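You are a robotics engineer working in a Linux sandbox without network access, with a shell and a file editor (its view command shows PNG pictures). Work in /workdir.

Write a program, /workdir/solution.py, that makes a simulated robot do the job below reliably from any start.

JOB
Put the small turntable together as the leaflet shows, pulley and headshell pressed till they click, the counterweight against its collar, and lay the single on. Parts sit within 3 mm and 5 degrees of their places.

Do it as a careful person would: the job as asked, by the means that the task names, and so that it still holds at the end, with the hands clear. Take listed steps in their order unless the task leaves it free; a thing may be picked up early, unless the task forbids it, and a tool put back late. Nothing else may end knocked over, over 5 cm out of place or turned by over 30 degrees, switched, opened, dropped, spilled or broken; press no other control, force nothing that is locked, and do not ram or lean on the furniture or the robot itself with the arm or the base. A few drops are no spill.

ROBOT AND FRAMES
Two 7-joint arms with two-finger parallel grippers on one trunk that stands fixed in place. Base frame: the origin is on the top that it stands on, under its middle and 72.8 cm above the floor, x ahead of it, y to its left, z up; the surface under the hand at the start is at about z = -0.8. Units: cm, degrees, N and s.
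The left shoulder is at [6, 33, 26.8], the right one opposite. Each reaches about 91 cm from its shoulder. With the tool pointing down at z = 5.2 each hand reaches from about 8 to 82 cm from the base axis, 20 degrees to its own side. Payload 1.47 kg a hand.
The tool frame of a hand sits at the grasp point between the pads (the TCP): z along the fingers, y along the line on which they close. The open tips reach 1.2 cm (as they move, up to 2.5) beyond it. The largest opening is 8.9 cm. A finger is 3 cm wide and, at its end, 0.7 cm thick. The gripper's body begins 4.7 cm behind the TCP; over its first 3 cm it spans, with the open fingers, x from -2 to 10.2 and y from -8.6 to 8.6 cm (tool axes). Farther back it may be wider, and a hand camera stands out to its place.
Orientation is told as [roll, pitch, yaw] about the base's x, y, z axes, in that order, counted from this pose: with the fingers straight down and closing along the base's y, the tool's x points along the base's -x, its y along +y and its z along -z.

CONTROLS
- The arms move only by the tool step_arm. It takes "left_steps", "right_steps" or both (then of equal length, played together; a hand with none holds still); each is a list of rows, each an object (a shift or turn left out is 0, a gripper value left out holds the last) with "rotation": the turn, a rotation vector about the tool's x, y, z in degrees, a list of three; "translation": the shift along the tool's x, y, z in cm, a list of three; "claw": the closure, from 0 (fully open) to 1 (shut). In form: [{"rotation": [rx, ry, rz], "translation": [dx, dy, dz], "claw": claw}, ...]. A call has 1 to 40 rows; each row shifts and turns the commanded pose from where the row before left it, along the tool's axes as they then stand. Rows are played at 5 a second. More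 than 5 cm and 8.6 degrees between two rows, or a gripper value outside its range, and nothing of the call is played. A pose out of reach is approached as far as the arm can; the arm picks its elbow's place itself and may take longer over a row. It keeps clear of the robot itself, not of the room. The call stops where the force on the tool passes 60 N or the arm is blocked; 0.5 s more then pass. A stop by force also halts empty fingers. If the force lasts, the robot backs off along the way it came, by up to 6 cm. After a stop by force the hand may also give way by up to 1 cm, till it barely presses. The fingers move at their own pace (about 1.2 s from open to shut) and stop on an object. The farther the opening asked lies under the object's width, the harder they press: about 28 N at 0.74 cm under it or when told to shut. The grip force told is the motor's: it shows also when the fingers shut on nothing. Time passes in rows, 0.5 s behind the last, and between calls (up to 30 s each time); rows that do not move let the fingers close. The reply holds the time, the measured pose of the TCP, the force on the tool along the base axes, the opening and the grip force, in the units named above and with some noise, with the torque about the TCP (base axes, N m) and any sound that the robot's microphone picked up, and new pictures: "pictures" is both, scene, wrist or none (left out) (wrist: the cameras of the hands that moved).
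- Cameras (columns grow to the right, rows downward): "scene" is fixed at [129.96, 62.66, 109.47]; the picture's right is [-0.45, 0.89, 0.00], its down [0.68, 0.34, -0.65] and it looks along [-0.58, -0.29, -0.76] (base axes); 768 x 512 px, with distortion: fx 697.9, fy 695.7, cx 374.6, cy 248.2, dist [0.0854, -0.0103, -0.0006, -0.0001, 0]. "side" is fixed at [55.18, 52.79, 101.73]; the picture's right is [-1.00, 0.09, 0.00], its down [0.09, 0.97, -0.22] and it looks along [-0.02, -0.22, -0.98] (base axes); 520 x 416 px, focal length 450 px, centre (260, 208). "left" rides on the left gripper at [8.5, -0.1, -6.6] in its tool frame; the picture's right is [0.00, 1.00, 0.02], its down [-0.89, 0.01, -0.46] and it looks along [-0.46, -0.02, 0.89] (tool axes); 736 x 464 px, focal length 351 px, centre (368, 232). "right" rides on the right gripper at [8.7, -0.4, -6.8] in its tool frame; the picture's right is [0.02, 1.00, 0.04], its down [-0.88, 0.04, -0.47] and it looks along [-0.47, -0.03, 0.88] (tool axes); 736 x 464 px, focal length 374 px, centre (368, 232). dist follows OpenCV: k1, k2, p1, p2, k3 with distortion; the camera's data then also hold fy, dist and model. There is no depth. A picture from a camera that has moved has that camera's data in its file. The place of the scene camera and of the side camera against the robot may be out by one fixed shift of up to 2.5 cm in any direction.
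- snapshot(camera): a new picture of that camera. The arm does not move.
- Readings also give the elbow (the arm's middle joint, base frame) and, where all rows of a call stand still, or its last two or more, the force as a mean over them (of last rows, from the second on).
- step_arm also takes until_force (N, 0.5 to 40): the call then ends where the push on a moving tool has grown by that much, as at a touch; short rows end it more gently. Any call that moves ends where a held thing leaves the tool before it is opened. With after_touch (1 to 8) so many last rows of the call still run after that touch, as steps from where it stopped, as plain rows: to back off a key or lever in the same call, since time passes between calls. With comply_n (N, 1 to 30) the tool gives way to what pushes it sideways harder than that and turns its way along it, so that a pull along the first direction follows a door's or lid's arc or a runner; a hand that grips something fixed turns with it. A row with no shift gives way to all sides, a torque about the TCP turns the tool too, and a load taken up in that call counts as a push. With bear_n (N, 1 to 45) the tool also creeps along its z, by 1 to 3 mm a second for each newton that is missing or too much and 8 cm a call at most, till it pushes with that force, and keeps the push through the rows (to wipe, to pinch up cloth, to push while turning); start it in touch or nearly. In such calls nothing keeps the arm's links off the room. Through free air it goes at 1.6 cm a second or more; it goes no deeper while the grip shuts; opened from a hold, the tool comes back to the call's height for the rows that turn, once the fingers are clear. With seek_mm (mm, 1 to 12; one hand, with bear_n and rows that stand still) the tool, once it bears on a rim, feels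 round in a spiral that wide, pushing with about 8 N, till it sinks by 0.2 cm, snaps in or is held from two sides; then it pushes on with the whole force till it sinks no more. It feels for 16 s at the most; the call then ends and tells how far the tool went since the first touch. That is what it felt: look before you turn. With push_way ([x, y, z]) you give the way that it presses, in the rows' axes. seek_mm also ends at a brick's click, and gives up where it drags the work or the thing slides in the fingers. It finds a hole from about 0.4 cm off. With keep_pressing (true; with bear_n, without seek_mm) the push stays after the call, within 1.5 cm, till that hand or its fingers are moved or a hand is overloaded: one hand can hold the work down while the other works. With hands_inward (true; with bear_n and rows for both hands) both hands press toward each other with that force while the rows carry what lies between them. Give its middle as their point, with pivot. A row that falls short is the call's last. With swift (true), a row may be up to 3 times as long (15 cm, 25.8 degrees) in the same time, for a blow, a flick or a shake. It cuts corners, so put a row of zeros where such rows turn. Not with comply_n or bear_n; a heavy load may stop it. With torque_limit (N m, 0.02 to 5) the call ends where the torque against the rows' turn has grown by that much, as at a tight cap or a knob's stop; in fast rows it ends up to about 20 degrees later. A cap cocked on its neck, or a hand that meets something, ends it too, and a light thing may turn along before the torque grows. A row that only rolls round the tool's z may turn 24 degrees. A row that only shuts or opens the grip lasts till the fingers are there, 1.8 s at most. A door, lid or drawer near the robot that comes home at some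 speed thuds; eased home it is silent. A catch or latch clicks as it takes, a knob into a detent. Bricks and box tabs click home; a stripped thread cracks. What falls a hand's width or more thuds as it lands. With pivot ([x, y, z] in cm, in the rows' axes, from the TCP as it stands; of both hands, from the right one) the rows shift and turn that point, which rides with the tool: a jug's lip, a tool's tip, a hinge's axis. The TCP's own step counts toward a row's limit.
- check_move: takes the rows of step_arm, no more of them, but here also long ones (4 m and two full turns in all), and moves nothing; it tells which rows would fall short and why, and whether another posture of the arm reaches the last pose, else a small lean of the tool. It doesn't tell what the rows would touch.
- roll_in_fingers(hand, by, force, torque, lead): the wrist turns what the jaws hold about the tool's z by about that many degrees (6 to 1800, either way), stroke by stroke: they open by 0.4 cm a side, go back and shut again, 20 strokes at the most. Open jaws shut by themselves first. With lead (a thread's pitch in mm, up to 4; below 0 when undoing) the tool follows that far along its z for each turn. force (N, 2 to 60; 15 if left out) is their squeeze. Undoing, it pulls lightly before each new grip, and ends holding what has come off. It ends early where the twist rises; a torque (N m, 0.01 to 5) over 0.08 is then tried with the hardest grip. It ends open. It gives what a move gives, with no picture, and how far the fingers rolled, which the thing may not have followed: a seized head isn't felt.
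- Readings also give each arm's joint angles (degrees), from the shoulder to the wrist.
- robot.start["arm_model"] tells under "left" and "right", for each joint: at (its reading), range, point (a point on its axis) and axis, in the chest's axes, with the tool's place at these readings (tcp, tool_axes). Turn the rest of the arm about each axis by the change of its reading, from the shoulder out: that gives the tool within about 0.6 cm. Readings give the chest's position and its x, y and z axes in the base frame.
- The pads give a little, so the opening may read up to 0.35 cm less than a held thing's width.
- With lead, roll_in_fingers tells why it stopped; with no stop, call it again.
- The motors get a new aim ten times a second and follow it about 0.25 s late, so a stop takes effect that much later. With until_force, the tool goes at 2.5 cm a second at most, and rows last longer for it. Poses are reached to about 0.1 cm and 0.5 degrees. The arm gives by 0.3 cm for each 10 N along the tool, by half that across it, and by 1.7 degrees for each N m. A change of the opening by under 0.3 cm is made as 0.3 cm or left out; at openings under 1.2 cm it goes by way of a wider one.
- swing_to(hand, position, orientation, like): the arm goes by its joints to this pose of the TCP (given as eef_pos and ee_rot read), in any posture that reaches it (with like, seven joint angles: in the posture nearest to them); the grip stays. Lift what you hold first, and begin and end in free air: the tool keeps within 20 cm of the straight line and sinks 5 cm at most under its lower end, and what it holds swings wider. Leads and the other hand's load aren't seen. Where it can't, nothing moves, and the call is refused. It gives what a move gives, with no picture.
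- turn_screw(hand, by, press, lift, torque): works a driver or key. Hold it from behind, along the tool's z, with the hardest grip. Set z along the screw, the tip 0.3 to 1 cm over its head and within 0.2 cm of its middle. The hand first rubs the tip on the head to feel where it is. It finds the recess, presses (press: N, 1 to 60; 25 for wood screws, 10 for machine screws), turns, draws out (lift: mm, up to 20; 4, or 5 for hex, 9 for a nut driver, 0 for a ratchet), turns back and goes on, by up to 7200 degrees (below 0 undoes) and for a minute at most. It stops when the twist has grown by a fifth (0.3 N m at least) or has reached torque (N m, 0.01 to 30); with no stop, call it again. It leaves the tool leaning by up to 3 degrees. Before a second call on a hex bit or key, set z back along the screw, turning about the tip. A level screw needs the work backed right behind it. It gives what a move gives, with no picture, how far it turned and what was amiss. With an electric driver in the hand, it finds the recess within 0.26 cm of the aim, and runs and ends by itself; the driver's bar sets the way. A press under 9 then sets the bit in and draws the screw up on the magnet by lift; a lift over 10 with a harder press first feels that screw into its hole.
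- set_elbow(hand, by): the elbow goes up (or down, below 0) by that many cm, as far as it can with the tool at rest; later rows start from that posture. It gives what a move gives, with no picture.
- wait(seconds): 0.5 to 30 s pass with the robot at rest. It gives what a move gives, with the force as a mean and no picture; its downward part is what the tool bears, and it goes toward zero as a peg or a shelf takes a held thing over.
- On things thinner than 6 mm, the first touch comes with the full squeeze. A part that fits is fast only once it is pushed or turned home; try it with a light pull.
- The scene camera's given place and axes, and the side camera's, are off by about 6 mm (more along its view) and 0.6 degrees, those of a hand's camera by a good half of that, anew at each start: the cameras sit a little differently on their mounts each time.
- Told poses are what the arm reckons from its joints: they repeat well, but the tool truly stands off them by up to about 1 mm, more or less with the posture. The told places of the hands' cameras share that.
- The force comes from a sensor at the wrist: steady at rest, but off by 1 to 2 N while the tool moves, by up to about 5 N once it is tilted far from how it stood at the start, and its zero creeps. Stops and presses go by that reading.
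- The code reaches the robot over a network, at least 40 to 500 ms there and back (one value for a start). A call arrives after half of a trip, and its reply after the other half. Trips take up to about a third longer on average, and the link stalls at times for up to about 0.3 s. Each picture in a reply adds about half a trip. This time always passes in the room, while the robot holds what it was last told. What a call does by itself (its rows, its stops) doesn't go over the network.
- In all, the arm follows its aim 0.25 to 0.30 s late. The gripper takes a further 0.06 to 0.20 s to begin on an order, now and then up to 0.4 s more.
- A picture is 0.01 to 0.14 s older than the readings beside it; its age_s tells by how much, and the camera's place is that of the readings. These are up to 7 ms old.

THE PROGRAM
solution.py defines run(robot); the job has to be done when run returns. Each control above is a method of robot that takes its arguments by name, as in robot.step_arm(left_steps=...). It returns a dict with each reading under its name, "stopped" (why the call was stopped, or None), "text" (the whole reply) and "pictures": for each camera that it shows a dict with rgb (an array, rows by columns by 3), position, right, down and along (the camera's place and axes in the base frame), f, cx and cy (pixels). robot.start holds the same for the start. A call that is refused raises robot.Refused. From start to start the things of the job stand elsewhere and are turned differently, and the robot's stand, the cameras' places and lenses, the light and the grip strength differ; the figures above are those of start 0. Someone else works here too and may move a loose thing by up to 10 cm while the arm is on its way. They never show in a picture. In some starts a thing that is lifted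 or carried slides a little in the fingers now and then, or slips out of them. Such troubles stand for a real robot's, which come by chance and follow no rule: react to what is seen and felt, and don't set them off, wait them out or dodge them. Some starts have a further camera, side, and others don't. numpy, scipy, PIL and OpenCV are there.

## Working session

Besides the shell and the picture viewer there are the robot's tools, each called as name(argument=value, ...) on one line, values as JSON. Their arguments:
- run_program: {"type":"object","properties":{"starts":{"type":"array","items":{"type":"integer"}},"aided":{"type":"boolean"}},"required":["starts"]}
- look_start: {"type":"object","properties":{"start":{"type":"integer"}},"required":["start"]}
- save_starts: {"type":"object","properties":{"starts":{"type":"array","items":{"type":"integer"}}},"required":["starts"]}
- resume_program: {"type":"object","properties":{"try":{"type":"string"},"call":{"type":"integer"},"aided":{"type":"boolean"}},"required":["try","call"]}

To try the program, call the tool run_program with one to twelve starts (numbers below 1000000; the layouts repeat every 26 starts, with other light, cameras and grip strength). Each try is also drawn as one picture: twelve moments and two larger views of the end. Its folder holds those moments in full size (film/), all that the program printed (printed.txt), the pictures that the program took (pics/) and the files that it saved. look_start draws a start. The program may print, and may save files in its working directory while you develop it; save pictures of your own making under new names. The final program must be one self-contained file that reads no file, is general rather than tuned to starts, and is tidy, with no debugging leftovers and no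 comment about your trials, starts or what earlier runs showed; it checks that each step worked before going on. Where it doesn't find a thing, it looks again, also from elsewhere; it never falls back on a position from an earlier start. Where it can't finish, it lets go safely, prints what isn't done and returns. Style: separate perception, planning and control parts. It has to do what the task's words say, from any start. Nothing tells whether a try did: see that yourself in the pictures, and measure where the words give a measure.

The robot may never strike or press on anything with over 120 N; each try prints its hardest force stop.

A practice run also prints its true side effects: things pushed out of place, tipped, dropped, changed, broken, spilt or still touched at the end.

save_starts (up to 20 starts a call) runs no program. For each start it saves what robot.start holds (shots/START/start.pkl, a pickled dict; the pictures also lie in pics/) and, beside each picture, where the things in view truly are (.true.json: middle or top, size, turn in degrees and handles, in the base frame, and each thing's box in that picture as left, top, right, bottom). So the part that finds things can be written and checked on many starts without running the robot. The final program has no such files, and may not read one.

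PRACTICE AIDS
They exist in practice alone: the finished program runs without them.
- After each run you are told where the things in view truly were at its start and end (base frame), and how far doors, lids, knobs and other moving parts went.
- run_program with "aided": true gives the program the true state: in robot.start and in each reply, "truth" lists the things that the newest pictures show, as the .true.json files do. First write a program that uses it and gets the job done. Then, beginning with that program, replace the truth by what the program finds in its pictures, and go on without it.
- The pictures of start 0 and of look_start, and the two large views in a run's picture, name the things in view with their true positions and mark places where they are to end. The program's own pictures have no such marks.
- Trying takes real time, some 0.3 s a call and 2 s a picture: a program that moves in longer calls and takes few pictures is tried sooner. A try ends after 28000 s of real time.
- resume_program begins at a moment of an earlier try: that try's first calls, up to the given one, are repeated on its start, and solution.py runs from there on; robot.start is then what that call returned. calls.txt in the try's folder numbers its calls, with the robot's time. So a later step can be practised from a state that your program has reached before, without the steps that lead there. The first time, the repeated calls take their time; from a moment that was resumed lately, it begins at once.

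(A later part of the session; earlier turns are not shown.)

View /tmp/v.png

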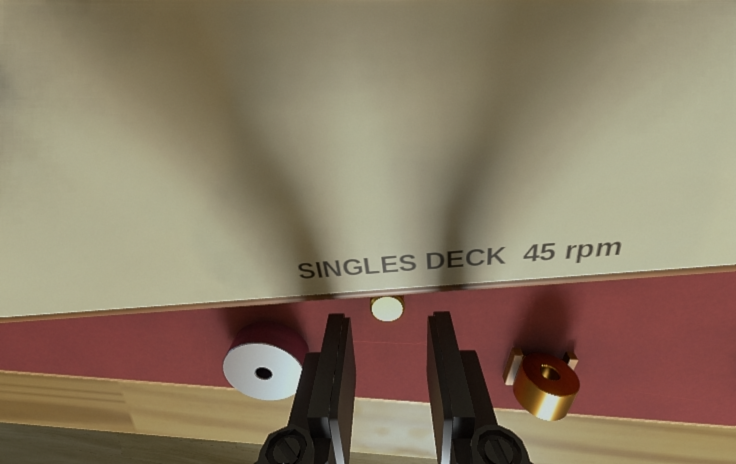

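```bash
cd /workdir && ls && ls src dev && wc -l src/*.py
```

```text
build.sh
dev
ev.sh
lg.sh
mont.py
ph.py
pics
runs
shots
solution.py
src
start0
sum.sh
tbl.py
dev:
base0.py
base1.py
chk.py
dbg.py
dropper.py
dropper2.py
drops.py
dz.py
e1.py
e10.py
e11.py
e2.py
e3.py
e4.py
e5.py
e6.py
e9.py
ed.py
geo1.pkl
geo1b.pkl
hook.py
kin0.py
lib.py
mkres.py
off.py
only.py
p1.py
p2.py
rect.py
resume.py
state.py
survey.pkl
viz.py

src:
00_head.py
10_solids.py
12_models.py
20_vision.py
30_search.py
32_parts.py
34_layout.py
40_kinematics.py
42_views.py
45_grasps.py
47_handling.py
60_arm.py
70_cell.py
80_job.py
   100 src/00_head.py
   191 src/10_solids.py
   181 src/12_models.py
   285 src/20_vision.py
    64 src/30_search.py
   250 src/32_parts.py
    74 src/34_layout.py
   206 src/40_kinematics.py
    65 src/42_views.py
   186 src/45_grasps.py
   187 src/47_handling.py
   187 src/60_arm.py
   196 src/70_cell.py
   392 src/80_job.py
  2564 total
```

```bash
cd /workdir && cat src/80_job.py
```

```text
# ======================================================================================
# Control: the job
# ======================================================================================


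class Step:
    """Takes one part, fits it and checks that it sits."""

    NEAR_ENOUGH = 0.25
    # How far a part may have shifted and turned in the fingers.
    STEADY = (0.1, 0.05, 0.05, 0.05, 0.1, 0.1)
    PINCH_SLIDING = (0.5, 0.05, 0.3, 1, 6, 3)
    DISC_SLIDING = (1, 0, 1, 4, 0, 2)
    # How far it may lie off its seat once it is let go.
    SETTLING = (0.25, 0.25, 0.25, 1, 1, 2)

    def __init__(self, bench, fitting):
        self.bench, self.arm, self.scene = bench, bench.arm, bench.scene
        self.fitting, self.name = fitting, fitting.name
        self.spin, self.earlier_clicks = pose(), np.inf
        self.taken_at, self.as_it_lay, self.goes_in_grip = None, None, 0
        self.puzzling_views = []

    @property
    def clicked(self):
        return self.bench.clicks > self.earlier_clicks

    def attempt(self, number):
        """One go at the step, from whatever state the last one left."""
        if number or self.name not in self.scene:
            self.take_stock(number)
        if not self.sits() and not self.wants_pressing():
            if not self.arm.held:
                self.take()
            if not self.engaged(self.arm.load()):
                self.offer()
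            self.push_home()
            self.let_go()
        if self.wants_pressing():
            self.press_on()
        need(self.sits(), "it does not sit")
        if self.scene[self.name].is_round or self.clicked:
            self.scene.put(self.fitting.seated(self.scene))
        self.scene.assembled.append(self.name)

    def take_stock(self, number):
        self.bench.back_off()
        self.bench.relocate_assembly()
        self.goes_in_grip += 1
        if self.arm.held and self.goes_in_grip > 1:
            self.put_back()
        if not self.arm.held:
            views, self.puzzling_views = self.puzzling_views, []
            self.bench.search(self.name, number, views)

    def give_up(self, number):
        if self.arm.held and number == 0:
            self.put_back()
        elif self.arm.held:
            self.bench.set_down()
        self.bench.back_off()

    def still_sits(self, views):
        """Whether a later look at the fitted part finds nothing amiss."""
        part, support = wide_fit(self.scene[self.name], views, self.SETTLING, self.scene.others())
        self.scene.put(part)
        return support > 0.3 and self.sits()

    def sits(self):
        """Whether the part is known to be in its seat, and has clicked if it should."""
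        if self.name not in self.scene:
            return False
        part, seated = self.scene[self.name], self.fitting.seated(self.scene)
        if self.fitting.button:
            return self.clicked and self.engaged(part)
        to_go, aside = self.fitting.shortfall(self.scene, part)
        if not self.engaged(part) or max(abs(to_go), aside) > self.NEAR_ENOUGH:
            return False
        askew = min(separation(twin.frame, seated.frame)[1] for twin in twins(self.fitting, part))
        if part.is_round:
            askew = min(angle_between(twin.up, seated.up) for twin in twins(self.fitting, part))
        return askew < 3 + 6 / part.extent ** 2

    def wants_pressing(self):
        """Whether the part is on its pin and has only to be pressed home."""
        return (self.fitting.button and not self.clicked
                and self.name in self.scene and self.engaged(self.scene[self.name]))

    def engaged(self, part):
        """Whether the part is in line with its seat and already some way onto its pin."""
        to_go, aside = self.fitting.shortfall(self.scene, part)
        swing = angle_between(part.frame[:3, 0], self.fitting.seated(self.scene).frame[:3, 0])
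        return (aside < 0.5 and -0.5 < to_go < self.fitting.travel - 0.3
                and (part.is_round or swing * part.extent < 22))

    def track_part(self, views):
        expected = self.scene[self.name]
        part = confirmed(expected, views, self.scene.others(), (1, 1, 0.2, 3, 3, 10))
        if not part or belief(part, views[-1:], self.scene.others()) < 0.3:
            self.puzzling_views = views[-1:]
            raise Setback("it is not where it was")
        self.scene.put(part)
        need(part.up @ expected.up > 0, "it lies the other way round")
        return part

    def look_closely(self, tool, part):
        arm = self.arm
        self.bench.travel(plan_close_look(arm.chain, arm.camera, self.bench.obstacles(),
                                          arm.riders(), tool, part))
        return arm.look()

    def take(self):
        """Picks the part up so that it can be fitted, turning it over first where need be."""
        for _ in range(3):
            situation = self.arm.chain, self.bench.obstacles(self.name), self.scene, self.fitting
            plan = plan_picking(*situation)
            if plan:
                return self.pick(*plan)
            self.turn_over(*need(plan_turning(*situation), "there is no way to grasp it"))
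        raise Setback("it will not lie right")

    def turn_over(self, grasp, goal):
        self.pick(self.scene[self.name], grasp)
        self.bench.travel(shift(2 * Z) @ goal)
        self.scene.last_seen[self.name] = self.arm.load().middle
        self.bench.set_down()
        self.arm.move(self.arm.aim @ shift(-4 * Z), pace=1)
        self.bench.search(self.name, 0)

    def pick(self, part, grasp):
        arm, bench = self.arm, self.bench
        self.scene.put(part)
        arm.open_to(max(grasp.opening, 4))
        views = [self.look_closely(grasp.path(part)[1], part)]
        part = self.track_part(views)
        arm.open_to(grasp.opening)
        bench.travel(grasp.path(part)[0])
        part = self.track_part([*views, arm.look()])
        hover, *path = grasp.path(part)
        arm.settle(hover, hover[:3, 2], 0.06)
        if arm.feel(*path, force=7, pace=0.4):
            need(separation(arm.tool, path[-1])[0] < 0.25, "the fingers met something")
            arm.move(shift(0.15 * Z) @ arm.aim)
        arm.grip(part, grasp)
        self.scene.forget(self.name)
        self.taken_at, self.goes_in_grip = arm.aim, 0
        grounding = shift((self.scene["board"].position[2] - lowest(part)) * Z)
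        self.as_it_lay = inverse(arm.tool) @ grounding @ part.frame
        self.spin = turn(Z, heading((inverse(self.fitting.seated(self.scene).frame) @ part.frame)[:3, 0]))
        if not self.engaged(part):
            arm.move(grasp.lifted(arm.aim), pace=1, spin=4)

    def put_back(self):
        """Lets go of the part: on its pin if it is on, else where it was taken from."""
        arm = self.arm
        if not self.engaged(arm.load()):
            self.bench.travel(shift(3 * Z) @ self.taken_at)
            arm.feel(self.taken_at, force=4, pace=0.2)
        self.scene.put(model(self.name, arm.load().frame))
        self.release()

    def release(self):
        arm = self.arm
        arm.open_to(arm.opening + self.fitting.slack)
        arm.move(arm.aim @ shift(-4 * Z), pace=1)

    def goal(self, gap):
        return self.fitting.tool_at(self.scene, self.spin, self.arm.held.frame, gap)

    def plan_spin(self):
        arm = self.arm
        spin, _ = plan_placing(arm.chain, self.bench.obstacles(), self.scene, self.fitting,
                               arm.held.frame, arm.opening)
        self.spin = need(spin, "it cannot be fitted as it is held")

    def measure_load(self, view, freedom):
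        """Fits the part in the fingers, as having stayed put unless it has plainly slid."""
        load, support = best_fit(self.arm.load(), [view], self.STEADY, self.scene.others())
        slid = wide_fit(self.arm.load(), [view], freedom, self.scene.others())
        if slid[1] > support + 0.08 or self.fitting.is_disc:
            load, support = slid
        need(support > 0.3, "it is not to be made out in the fingers")
        self.arm.correct_load(load)
        view.fingers = [*apart_from(load, view.fingers), load]

    def watch_assembly(self):
        """A view from the lookout, lined up with the assembly as the left hand knows it."""
        view, assembly = self.bench.watch(), self.scene.assembly()
        need(edge_support(assembly, [view], self.bench.loose(), 3) > 0.3,
             "the plinth is not where it was")
        calibrate_by_edges([view], [assembly], np.zeros(6), NEAR, self.bench.loose())
        return view

    def track_seat(self, views):
        """Fits the assembly, and the part's carrier within its play, to close views."""
        self.bench.track_assembly(views)
        if self.fitting.carrier != "plinth":
            self.track_carrier(views, (0.1, 0.1, 0.1, 1, 1, 2))

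    def track_carrier(self, views, play):
        name = self.fitting.carrier
        carrier, support = best_fit(self.scene[name], views, play, self.scene.others())
        need(support > 0.2, f"the {name} is not in its seat")
        self.scene.put(carrier)

    def offer(self):
        """Brings the part before its seat and lines the two up."""
        arm, bench, fitting, scene = self.arm, self.bench, self.fitting, self.scene
        self.earlier_clicks = bench.clicks
        self.plan_spin()
        if fitting.is_disc:
            self.track_carrier([self.watch_assembly()], (0.1, 0.1, 0, 0, 0, 0))
            for gap in (fitting.travel + 3.5, fitting.travel + 0.8):
                bench.travel(self.goal(gap))
                self.measure_load(self.watch_assembly(), self.DISC_SLIDING)
        else:
            views = [self.look_closely(self.goal(0), model(self.name, fitting.seated(scene).frame))]
            self.measure_load(views[0], self.PINCH_SLIDING)
            bench.track_assembly(views)
            bench.travel(self.goal(fitting.travel + 1))
            views.append(arm.look())
            self.measure_load(views[1], self.PINCH_SLIDING)
            self.track_seat(views)
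        self.line_up()

    def line_up(self, offset=ORIGIN):
        self.arm.settle(shift(offset) @ self.goal(self.fitting.travel + 0.3),
                        self.fitting.direction(self.scene))

    def to_go(self):
        return (self.goal(0)[:3, 3] - self.arm.tool[:3, 3]) @ self.fitting.direction(self.scene)

    def advance(self):
        """Moves the part along its way till it touches or should be home."""
        way = self.fitting.direction(self.scene)
        self.arm.feel(shift((self.to_go() + 0.15) * way) @ self.arm.aim, force=4, pace=0.1)

    def disc_hangs(self):
        """Whether the lookout sees the disc higher than it should be by now."""
        disc, _ = wide_fit(self.arm.load(), [self.watch_assembly()], self.DISC_SLIDING,
                           self.scene.others())
        return (disc.position - (self.goal(0) @ self.arm.held.frame)[:3, 3])[2] > 0.4

    def lower_disc(self):
        """Lowers a disc over its pin, combing for it where need be. Tells whether it is on."""
        for trial in range(4):
            if trial or self.fitting.snug:
                self.arm.comb(0.85)
            self.advance()
            if not self.disc_hangs():
                return True
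            self.arm.move(self.goal(self.fitting.travel + 0.8), pace=0.4)
            self.measure_load(self.watch_assembly(), self.DISC_SLIDING)
            self.line_up()
        return False

    def lower_part(self):
        """Lowers a small part, feeling for its seat where it catches. Tells whether it is on."""
        self.advance()
        for _ in range(2):
            if self.to_go() > 0.45:
                self.arm.seek(-Z)
                self.advance()
        if self.fitting.shortfall(self.scene, self.arm.load())[1] > self.NEAR_ENOUGH:
            self.bench.track_assembly([self.arm.look()])
        return self.engaged(self.arm.load())

    def reckoned_rise(self):
        """How much higher than it looks the seat is for a part freshly taken off the board."""
        height = (self.goal(self.fitting.travel) @ self.as_it_lay - self.scene["board"].frame)[2, 3]
        rise = self.fitting.height - height
        return rise if abs(rise) < 0.45 and not self.goes_in_grip else 0

    def thread_part(self):
        """Slides a part onto the loose tone arm, trying again beside where it butts."""
        side, rise = np.cross(self.fitting.direction(self.scene), Z), self.reckoned_rise()
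        for across, up in ((0, 0), (1, 0), (-1, 0), (0, -1), (0, 1), (0, -2), (0, 2), (2, 0), (-2, 0)):
            self.line_up(0.11 * (across * side + up * Z) + rise * Z)
            self.advance()
            if self.engaged(self.arm.load()):
                return True
        return False

    def push_home(self):
        """Puts the part into its seat. What goes on sideways is pressed home in the grip."""
        arm, fitting, way = self.arm, self.fitting, self.fitting.direction(self.scene)
        arm.tare()
        slide_on = (self.lower_disc if fitting.is_disc else
                    self.lower_part if fitting.goes_down else self.thread_part)
        if self.engaged(arm.load()):
            self.advance()
        elif not slide_on():
            arm.move(self.goal(fitting.travel + 1), pace=0.5)
            raise Setback("it did not go on")
        if not fitting.goes_down and not self.clicked:
            arm.press(way, 4, self.to_go() + 0.3)
            stiff = not self.clicked if fitting.button else self.to_go() > 0.2
            if stiff and (self.pusher() is arm or not fitting.button):
                arm.ease()
                with suppress(Setback), self.bench.plinth_held(arm, way):
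                    arm.press(way, 25, max(self.to_go(), 0) + 0.6)
        arm.ease()

    def let_go(self):
        """Opens, draws back and looks where the part is."""
        self.scene.put(self.fitting.seated(self.scene))
        self.release()
        self.examine([self.watch_assembly() if self.fitting.is_disc else self.arm.look()])

    def examine(self, views):
        """Fits the part, which should be in its seat, to the views."""
        if not self.fitting.goes_down:
            self.track_seat(views)
        seated = self.fitting.seated(self.scene)
        part, support = wide_fit(seated, views, self.SETTLING, self.scene.others())
        self.scene.put(part)
        need(support > LIKELY, "it is not to be seen in its seat")

    def pusher(self):
        """The arm on whose side the push begins: it does not cross the one that steadies."""
        return self.bench.lookout if self.fitting.direction(self.scene)[1] > 0.5 else self.arm

    def press_on(self):
        """Presses on the part with shut fingers till it clicks."""
        arm, bench, fitting = self.pusher(), self.bench, self.fitting
        way = fitting.direction(self.scene)
        bench.recall(bench.partner(arm))
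        goal = plan_pressing(arm.chain, bench.obstacles(self.name, arm=arm), arm.aim, self.scene,
                             fitting)
        before = shift(-2 * way) @ need(goal, "there is no way to press it")
        arm.open_to(0)
        bench.travel(before, arm)
        with bench.plinth_held(arm, way) if fitting.needs_steadying else nullcontext():
            arm.tare()
            arm.feel(shift(0.2 * way) @ goal, force=4, pace=0.2)
            if not self.clicked:
                arm.press(way, 52 if fitting.goes_down else 30, 0.6)
            arm.move(arm.tool, before, pace=0.7)
        bench.recall(bench.lookout)


class Job:
    """Fits the parts in the leaflet's order and goes over the whole at the end."""

    ATTEMPTS, ROUNDS = 9, 2
    IN_VIEW_AT_THE_END = ("tone arm", "counterweight", "headshell", "single")

    def __init__(self, bench):
        self.bench, self.scene = bench, bench.scene
        self.steps = [Step(bench, fitting) for fitting in FITTINGS]

    def persist(self, task, attempt, attempts=ATTEMPTS):
        """Repeats an attempt till it succeeds. Tells whether it did."""
        for number in range(attempts):
            try:
                attempt(number)
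                return True
            except (Setback, self.bench.robot.Refused) as setback:
                print(f"{task}: {setback}")
        return False

    def open_steps(self):
        return [step for step in self.steps if step.name not in self.scene.assembled]

    def inspect(self, variation):
        """Looks at the turntable from three sides and reopens steps that came undone."""
        views = self.bench.look_around(carry(self.scene["plinth"].frame, (3, 0, 8)), variation)
        self.bench.track_assembly(views)
        for step in self.steps:
            if (step.name in self.IN_VIEW_AT_THE_END and step.name in self.scene.assembled
                    and not step.still_sits(views)):
                print(f"{step.name}: it has come out of its seat")
                self.scene.assembled.remove(step.name)

    def assemble(self):
        for _ in range(self.ROUNDS):
            for step in self.open_steps():
                if not self.persist(step.name, step.attempt):
                    self.persist("letting go", step.give_up, 3)
                    break
            left_over = self.open_steps()
            self.persist("the last look", self.inspect, 3)
            if self.open_steps() == left_over:
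                return


def run(robot):
    job = Job(Workbench(robot))
    if job.persist("finding the work", job.bench.find_work):
        job.assemble()
    missing = [step.name for step in job.open_steps()]
    print(f"Not fitted: {', '.join(missing)}." if missing else "The turntable is put together.")
```

```bash
cd /workdir && cat src/32_parts.py src/70_cell.py
```

```text
DIRECTIONS = 8


def edge_maps(view):
    """For each edge direction, how clearly such an edge lies at or next to each pixel."""
    if view.maps is None:
        dx, dy = (cv2.Sobel(view.smooth, cv2.CV_32F, *order, scale=1 / 8)
                  for order in ((1, 0), (0, 1)))
        xx, xy, yy = (np.einsum("ijk,ijk->ij", a, b) for a, b in ((dx, dx), (dx, dy), (dy, dy)))
        grain = max(2.0, 2 * np.sqrt(np.percentile(xx + yy, 30)))
        maps = []
        for x, y, _ in (toward(180 * k / DIRECTIONS).tolist() for k in range(DIRECTIONS)):
            across = np.sqrt(np.abs(x * x * xx + 2 * x * y * xy + y * y * yy))
            clear = across - 1.5 * np.sqrt(np.abs(xx + yy - across ** 2)) - grain
            for side in (-1, 1):
                step = np.array([[1, 0, side * x], [0, 1, side * y]])
                clear *= across >= cv2.warpAffine(across, step, across.shape[::-1])
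            clear = (255 * np.sqrt(np.clip(clear / 8, 0, 1))).astype(np.uint8)
            maps.append(cv2.GaussianBlur(cv2.dilate(clear, np.ones((3, 3))), (0, 0), 0.8))
        view.maps = np.array(maps)
    return view.maps


def floor_under(points, bodies):
    """The height and the paint of whatever lies under each point."""
    eye = points.mean(0) + 2000 * Z
    rays = unit(points - eye)
    depth, paints = cast(eye, rays, bodies)
    return eye[2] + np.minimum(depth, 2100) * rays[:, 2], paints


def ramp(value, none, full):
    return np.clip((value - none) / (full - none), 0, 1)


def likeness(paint, rgb, deck):
    """How much colours look like a paint, in a camera that shows the deck with the given hues."""
    red, yellow, light = np.moveaxis(hues(rgb) - np.float32(deck), -1, 0)
    if paint == "brass":
        return ramp(yellow, 0.08, 0.2)
    if paint == "teal":
        return ramp(red, -0.15, -0.35)
    grey = ramp(red + 1.5 * yellow, 0.27, 0.1) * ramp(red, -0.4, -0.25) * ramp(light, -0.5, -0.35)
    grey *= ramp(np.abs(red) + np.abs(yellow) + np.abs(light), -0.03, 0.12)
    if paint == "black":
        glare = 0.3 * grey
        return np.maximum(ramp(light, -0.22, -0.36) * ramp(red, 0.3, 0.15), glare)
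    return grey


def in_sight(view, points, border=3):
    clear = np.isinf(cast(view.eye, unit(points - view.eye), view.fingers)[0])
    return clear & view.shows(view.project(points), border)


def likely_spots(name, views, known, centre, reach, count):
    """Places near the centre where all views show a patch of the part's paint and size."""
    body = laid(name, ATTITUDES[name][0][0], ORIGIN, 0)
    radius = np.sort(body.solids[0].half)[1:].mean()
    grid = level_grid(centre, reach, 0.6)
    points = grid.reshape(-1, 3)
    floors, paints = floor_under(points, known)
    points[:, 2] = floors + body.middle[2]
    alike = (paints == body.solids[0].paint).reshape(grid.shape[:2]).astype(np.float32)
    unexplained = cv2.blur(alike, (5, 5)).ravel() < 0.15
    total, seen = np.zeros(len(points)), np.full(len(points), 0.7)
    for view in views:
        paint = likeness(body.solids[0].paint, view.smooth, view.mount.deck)
        size = radius * view.focal[0] / (view.eye[2] - centre[2])
        inner, outer = (cv2.blur(paint, (int(share * size) | 1,) * 2) for share in (1.8, 4.5))
        shown = in_sight(view, points)
        total += shown * sample(inner - 0.9 * outer, view.project(grid)).ravel()
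        seen += shown
    scores, spots = total / seen * unexplained * (paints != ""), []
    while len(spots) < count and scores.max() > 0.05:
        spots.append(points[scores.argmax()])
        scores[np.linalg.norm((points - spots[-1])[:, :2], axis=1) < 1.2 + radius] = 0
    return spots


def slide_over(body, views, reach):
    """Slides the body sideways to where the pictures have most edges along its own."""
    offsets = level_grid(ORIGIN, reach, 0.2).reshape(-1, 3)
    found, total = np.zeros(len(offsets)), 10.0
    for view in views:
        points, normals, weights = visible_edges(body, view.eye)
        chosen = slice(None, None, 1 + len(points) // 60)
        points, normals, weights = points[chosen], normals[chosen], weights[chosen]
        pixels = view.project(points)
        along = view.project(points + 0.01 * unit(np.cross(normals, points - view.eye))) - pixels
        layers = np.rint((heading(along.T) + 90) * DIRECTIONS / 180).astype(int) % DIRECTIONS
        moves = view.project(body.middle + offsets) - view.project(body.middle)
        places = np.clip(np.rint(pixels + moves[:, None]), 0, view.size - 1).astype(int)
        found += edge_maps(view)[layers, places[..., 1], places[..., 0]] @ weights / 255
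        total += weights.sum()
    return found.max() / total, body.at(shift(offsets[found.argmax()]) @ body.frame)


def nearest_views(views, point, count=4):
    showing = [view for view in views if in_sight(view, np.array([point]), 15)[0]]
    return sorted(showing, key=lambda view: -view.scale(point))[:count]


def core(body):
    """Points well inside the body's main solid."""
    solid = body.solids[0]
    return carry(body.frame @ solid.frame, list(product((-0.6, 0, 0.6), repeat=3)) * solid.half)


def main_colours(body, view, others=()):
    """The colours that a view shows where the body's main paint should be."""
    solid, points = body.solids[0], core(body)
    rays, pixels = unit(points - view.eye), view.project(points)
    depth, paints = cast(view.eye, rays, [body])
    cover, _ = cast(view.eye, rays, apart_from(body, [*others, *view.fingers]))
    shown = (paints == solid.paint) & (depth < cover)
    return sample(view.smooth, pixels[None])[0][shown & view.shows(pixels)]


def belief(body, views, others):
    """How well the views confirm the body at its pose, by its edges and its paint."""
    paint = np.concatenate([likeness(body.solids[0].paint, main_colours(body, view, others),
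                                     view.mount.deck) for view in views])
    return edge_support(body, views, others) * ramp(paint.sum() / len(views), 0, 6)


def lowest(body):
    return carry(body.frame, skin(body.solids))[:, 2].min()


def laid(name, rotation, spot, floor):
    """The part in an attitude with its middle over a spot and its lowest point on the floor."""
    body = model(name, rotation)
    return body.at(shift((*(spot - body.middle)[:2], floor - lowest(body))) @ rotation)


def attitudes(tilts, step=15, axis=Y):
    return [turn(Z, yaw) @ turn(axis, tilt) for tilt in tilts for yaw in range(0, 360, step)]


# The attitudes in which each part can lie, the likelier ones first.
ATTITUDES = {
    "pulley": ([pose()], attitudes([90], 30)[:6], attitudes([45], 45)),
    "idler": ([pose()], attitudes([22], 45), attitudes([90])),
    "hub": ([pose()], attitudes([34, 60, 90, 137], 20)),
    "adaptor": ([pose()], attitudes([20], 45), attitudes([90])),
    "counterweight": (attitudes([90])[:12], [pose()]),
    "headshell": (attitudes([0]), attitudes([90, -60, 165], axis=X)),
}


def squared(body, views, known):
    """A loose part that seems nearly square to the floor, fitted as resting on it."""
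    for square in (Z, -Z, body.up * (1, 1, 0)):
        if angle_between(body.up, square) < 22 / max(body.extent, 2):
            body = body.at(aligning(body.up, square, body.middle) @ body.frame)
            sunk = np.median(floor_under(core(body), apart_from(body, known))[0]) - lowest(body)
            if -0.25 < sunk < 0.9:
                body = body.at(shift(sunk * Z) @ body.frame)
                return fit(body, views, RESTING, known, (3, 2, 1.5))
            return fit(body, views, LEVEL, known, (2, 1.5))
    return body


def right_way_round(body, views):
    """The pulley, end for end if its bore shows on the other face; other parts as they are."""
    agreement = 0.0
    for view in views if body.name == "pulley" else ():
        facing = unit(view.eye - body.middle) @ body.up
        face = carry(body.frame @ shift(PULLEY_HEIGHT * (facing > 0) * Z),
                     [[radius * toward(angle) for angle in range(0, 360, 45)]
                      for radius in (0.13, 0.45)])
        if abs(facing) > 0.35 and in_sight(view, face[1]).all():
            middle, rim = sample(view.smooth, view.project(face)).sum(2) + 1
            bored = np.abs(np.log(middle / np.median(rim))).max() > 0.35
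            agreement += (-1 if bored else 1) * (facing * view.scale(body.middle)) ** 3
    return body.at(body.frame @ turn(X, 180, PULLEY_HEIGHT / 2 * Z)) if agreement < 0 else body


def rests(body, known):
    """Whether the body touches something known without lying inside it."""
    outer, inner = (np.min([other.distance(points) for other in known], axis=0)
                    for points in (carry(body.frame, skin(body.solids)), core(body)))
    return outer.min() < 0.6 and np.mean(inner < 0) < 0.2


def likeliest(guesses, views, known, count):
    """Fits the guesses that slide best onto the pictures; gives the best, and the belief in it."""
    slid = sorted((slide_over(guess, views, 1.8) for guess in guesses), key=lambda pair: -pair[0])
    best, best_belief = None, 0
    for score, guess in slid[:count]:
        if score > 0.2:
            body = squared(fit(guess, views, FREE, known, (4, 3, 3, 2, 1.5)), views, known)
            body = right_way_round(body, views)
            plausible = rests(body, known) and len(nearest_views(views, body.middle)) > 1
            trust = belief(body, views, known) * plausible
            if trust > best_belief:
                best, best_belief = body, trust
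    return best, best_belief


def find_small_part(name, views, known, centre, reach):
    """The part at the pose that the views confirm best; None if none is likely."""
    spots = likely_spots(name, views, known, centre, reach, 10)
    trials = sorted(product(range(len(spots)), range(len(ATTITUDES[name]))), key=sum)
    best, best_belief, best_spot = None, LIKELY, None
    for index, tier in trials:
        spot, near = spots[index], nearest_views(views, spots[index])
        if len(near) < 2 or (best_belief > SURE and index != best_spot):
            continue
        floors, _ = floor_under(level_grid(spot, 1.5, 0.75).reshape(-1, 3), known)
        levels, counts = np.unique(floors.round(1), return_counts=True)
        body, trust = likeliest([laid(name, attitude, spot, floor) for floor in levels[counts > 5]
                                 for attitude in ATTITUDES[name][tier]], near, known, 3)
        if trust * 0.95 ** tier > best_belief:
            best, best_belief, best_spot = body, trust * 0.95 ** tier, index
    return best


def tube_sightings(view, size):
    """Rays to both ends of each long straight edge that sets out from something black."""
    grey = cv2.cvtColor(view.rgb, cv2.COLOR_RGB2GRAY)
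    lines = cv2.createLineSegmentDetector().detect(grey)[0].reshape(-1, 2, 2)
    lines = np.r_[lines, lines[:, ::-1]]
    spans = lines[:, 1] - lines[:, 0]
    black = cv2.blur(likeness("black", view.smooth, view.mount.deck), (int(size) | 1,) * 2)
    rooted = sample(black, lines[None, :, 0] - size * unit(spans))[0] > 0.4
    return view.rays(lines[rooted & (np.linalg.norm(spans, axis=1) > 3 * size)])


def find_tone_arm(name, views, known, centre, reach):
    """The tone arm, however it lies, from where two views agree on its tube."""
    sightings = [(view.eye, rays) for view in views
                 for rays in tube_sightings(view, view.focal[0] / (view.eye - centre)[2])]
    tubes = []
    for (eye, rays), (other_eye, other_rays) in combinations(sightings, 2):
        normal = np.cross(*other_rays)
        root, end = eye + rays * ((other_eye - eye) @ normal / (rays @ normal + 1e-12))[:, None]
        if (np.linalg.norm(np.cross(root - other_eye, other_rays[0])) < 1
                and 3 < np.linalg.norm(end - root) < TUBE_END
                and np.all(np.abs(root - centre) < (reach, reach, 12))):
            tube = shift(root) @ aligning(X, end - root)
            if all(np.any(np.array(separation(tube, other)) > (0.5, 2)) for other in tubes):
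                tubes.append(tube)
    fits = [likeliest([model(name, tube @ turn(X, roll) @ shift(-TUBE - 1.1 * X))
                       for roll in range(0, 360, 30)], nearest_views(views, tube[:3, 3]), known, 2)
            for tube in tubes]
    return max([(None, LIKELY), *fits], key=lambda pair: pair[1])[0]


# ======================================================================================
# Control: getting about and keeping track of things
# ======================================================================================


class Workbench:
    """The left arm, which works, the right one, which watches, and what they know of the scene."""

    # Points on the board to look at, and the wished side and lean of the camera.
    SURVEY = ((-27, 5, 0, -10), (-10, 10, 0, -10), (8, 10, 0, -15), (26, 10, 0, -25),
              (26, 10, 110, 0), (9, 11, 90, 0), (-9, 11, 90, 5), (-27, 9, 70, 0))
    ROUND = ((0, 10), (50, -25), (100, 10))
    CLEAR_HEIGHT, LOOKOUT_HEIGHT, BERTH = 24.0, 41.0, 2.0

    def __init__(self, robot):
        self.robot, self.scene = robot, Scene()
        self.arm, self.lookout = Arm(robot, "left"), Arm(robot, "right")
        self.trunk = [model("mast", pose()),
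                      model("pillar", shift(self.arm.chain.shoulder * (1, 1, 0)))]

    @property
    def clicks(self):
        return self.arm.clicks + self.lookout.clicks

    def partner(self, arm):
        return self.arm if arm is self.lookout else self.lookout

    def obstacles(self, *ignored, arm=None, wary=False):
        """What a hand must keep off; if wary, also wherever unseen things may stand."""
        zones = ["leaflet", "anything"] if wary else ["leaflet"]
        other = self.partner(arm)
        hand = other.body().at(other.tool @ shift(self.BERTH * Z))
        return Obstacles([*self.scene.others(*ignored), hand, other.limbs(), *self.trunk,
                          *(model(zone, self.scene["board"].frame) for zone in zones)])

    def travel(self, goal, arm=None, wary=False):
        """Takes a hand, by default the left, through free air to a pose."""
        arm, obstacles = arm or self.arm, self.obstacles(arm=arm, wary=wary)
        need(goal, "no pose is in reach")
        route = plan_route(arm.chain, arm.joints, arm.aim, goal, arm.riders(), obstacles)
        if route is None or arm.stuck:
            arm.rise_to(self.CLEAR_HEIGHT)
            above = self.scene["board"].position + self.CLEAR_HEIGHT * Z
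            stage = plan_upright(arm.chain, obstacles, goal, above)
            arm.swing(goal if goal[2, 3] > self.CLEAR_HEIGHT else need(stage, "there is no way on"))
            route = plan_route(arm.chain, arm.joints, arm.aim, goal, arm.riders(), obstacles)
        need(route, "there is no way on")
        while route:
            count = arm.chain.steady_stretch(route, arm.joints)
            arm.move(*route[:count])
            del route[:count]
            room, sway = obstacles.gaps(carry(arm.aim, arm.riders()), 3).min(), abs(arm.joints[2])
            if sway > 15 and room >= min(3, 0.6 + (sway / 30) ** 2):
                arm.raise_elbow()

    def back_off(self):
        """Draws the empty hand out from among the things and lets whatever moves come to rest."""
        arm = self.arm
        if arm.lost:
            self.scene.last_seen[arm.lost.name], arm.lost = arm.lost.middle, None
        if arm.squeezing and not arm.held:
            arm.tare()
            if arm.opening > 0.1:
                self.set_down()
        if not arm.held and self.obstacles().gaps(carry(arm.tool, arm.riders()), 2).min() < 2:
            arm.feel(shift(4 * unit(0.3 * Z - arm.tool[:3, 2])) @ arm.aim, force=15, pace=0.5)
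        self.recall(self.lookout)
        self.robot.wait(seconds=2)

    def set_down(self):
        """Lowers whatever is in the fingers till it touches something, and lets go of it."""
        arm = self.arm
        arm.feel(shift((self.scene["board"].position - arm.aim[:3, 3]) * Z) @ arm.aim,
                 force=3, pace=0.3)
        arm.open_to(arm.opening + 1)

    def view_of(self, point, distance, side, lean):
        arm = self.arm
        self.travel(plan_viewpoint(arm.chain, arm.camera, self.obstacles(wary=True), point,
                                   distance, side, lean), wary=True)
        if arm.opening < MAX_OPENING - 0.5:
            arm.open_to(MAX_OPENING)
        return arm.look()

    def sweep(self, variation):
        """Views of the whole board; each variation takes them from other places."""
        board, nudge = self.scene["board"].frame, (0, -8, 3)[variation % 3]
        return [self.view_of(carry(board, (x, y + nudge, 0)), 31 + min(variation, 4), side, lean)
                for x, y, side, lean in self.SURVEY]

    def find_work(self, variation):
        """Finds the board in the fixed cameras, then everything on it with the left hand's."""
        scene = self.scene
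        if variation % 2 == 0 or "board" not in scene:
            views = [View(self.robot.snapshot(camera=camera)["pictures"][camera], Mount())
                     for camera in self.robot.start["pictures"] if camera != "right"]
            board, score = find_board(views, self.arm.chain.shoulder * Y / 3 + 50 * X, 50)
            need(score > 0.25, "the board is not to be seen")
            scene.put(board)
        self.post_lookout()
        views = self.sweep(variation)
        self.arm.post = self.arm.aim
        scene.put(*find_layout(views, scene["board"].position))
        need("plinth" in scene, "the plinth is not to be seen")
        review(scene, PARTS, views, scene["board"].position, 48)
        self.post_lookout()
        landmarks = [scene[name] for name in ("board", "plinth", *STANDS) if name in scene]
        calibrate_by_edges([self.watch()], landmarks, np.zeros(6), FAR[2:], scene.others())

    def post_lookout(self):
        """Puts the right hand's camera over the leaflet, facing the plinth."""
        arm, board = self.lookout, self.scene["board"].frame
        goal = plan_lookout(arm.chain, arm.camera, arm.joints, Obstacles([model("leaflet", board)]),
                            *carry(board, [(-14, -30, 45), (0, -3, 6)]))
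        arm.post = need(goal, "the right hand has no place to watch from")
        if separation(arm.aim, goal)[1] > 20:
            arm.rise_to(self.LOOKOUT_HEIGHT)
        arm.swing(goal)

    def recall(self, arm):
        """Brings an empty hand back to its post, if it is away and there is a way."""
        for _ in range(2):
            if separation(arm.aim, arm.post)[0] > 1:
                with suppress(Setback, self.robot.Refused):
                    self.travel(arm.post, arm)
                    arm.open_to(MAX_OPENING)

    @contextmanager
    def plinth_held(self, pusher, way):
        """The pusher's partner bears on the deck meanwhile and braces it against the push's way."""
        arm = self.partner(pusher)
        goal = plan_steadying(arm.chain, self.obstacles(arm=arm), self.scene["plinth"],
                              pusher.limbs())
        above = need(goal, "the other hand cannot reach the plinth") @ shift(-7 * Z)
        arm.open_to(0)
        try:
            self.travel(above, arm)
            arm.tare()
            need(arm.feel(goal @ shift(0.6 * Z), force=4, pace=0.4), "the deck is not to be felt")
            need(separation(arm.tool, goal)[0] < 1.8, "the other hand met something")
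            arm.press(unit(-Z - 0.22 * way), 37, 1)
            yield
        finally:
            pusher.ease()
            if arm.tool[2, 3] < above[2, 3]:
                arm.move(arm.tool, above, pace=1.5)
            self.recall(arm)

    def watch(self):
        """A view from the lookout."""
        return self.lookout.look(self.arm.body(), *([self.arm.load()] if self.arm.held else []))

    def loose(self):
        """What is known but not part of the assembly."""
        return self.scene.others(*self.scene.assembled)

    def relocate_assembly(self):
        """Looks from the lookout whether board and plinth are in their places, else finds them."""
        views, assembly, board = [self.watch()], self.scene.assembly(), self.scene["board"]
        moved, support = best_fit(board, views, (0.7, 0.7, 0, 0, 0, 1), self.scene.others())
        if support > SURE and separation(moved.frame, board.frame)[0] > 0.35:
            self.scene.put(moved)
        if edge_support(assembly, views, self.loose(), 1.5) < SURE:
            found, support = wide_fit(assembly, views, SLIDING, self.loose())
            if support < LIKELY:
                found = find_plinth(assembly, views, assembly.position, 14, SLIDING) or assembly
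            self.scene.move_assembly(found.frame)

    def track_assembly(self, views):
        """Fits the plinth and what it carries to close views."""
        assembly, support = best_fit(self.scene.assembly(), views, (1, 1, 0.2, 0.2, 0.2, 3),
                                     self.loose())
        need(support > LIKELY, "the plinth is not where it was")
        self.scene.move_assembly(assembly.frame)

    def look_around(self, point, variation, distance=28):
        return [self.view_of(point, distance, side + (0, -40, 40)[variation % 3], lean)
                for side, lean in self.ROUND]

    def search(self, name, variation, close_views=()):
        """Looks for a part round where it was last, then over the whole board."""
        scene = self.scene
        names = [name, *(part for part in PARTS if part not in (name, *scene.assembled))]
        if name in scene.last_seen:
            spot = scene.last_seen[name] * (1, 1, 0)
            spot += floor_under(np.array([spot]), scene.others())[0].clip(-1) * Z
            views = self.look_around(spot, variation, 27 + model(name, pose()).extent)
            if scene["plinth"].distance(np.array([spot]))[0] < 6:
                with suppress(Setback):
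                    self.track_assembly(views)
            review(scene, names, [*views, *close_views], spot, 16)
        if name not in scene:
            review(scene, names, self.sweep(variation), scene["board"].position, 48)
        need(name in scene, "it is not to be seen")
```

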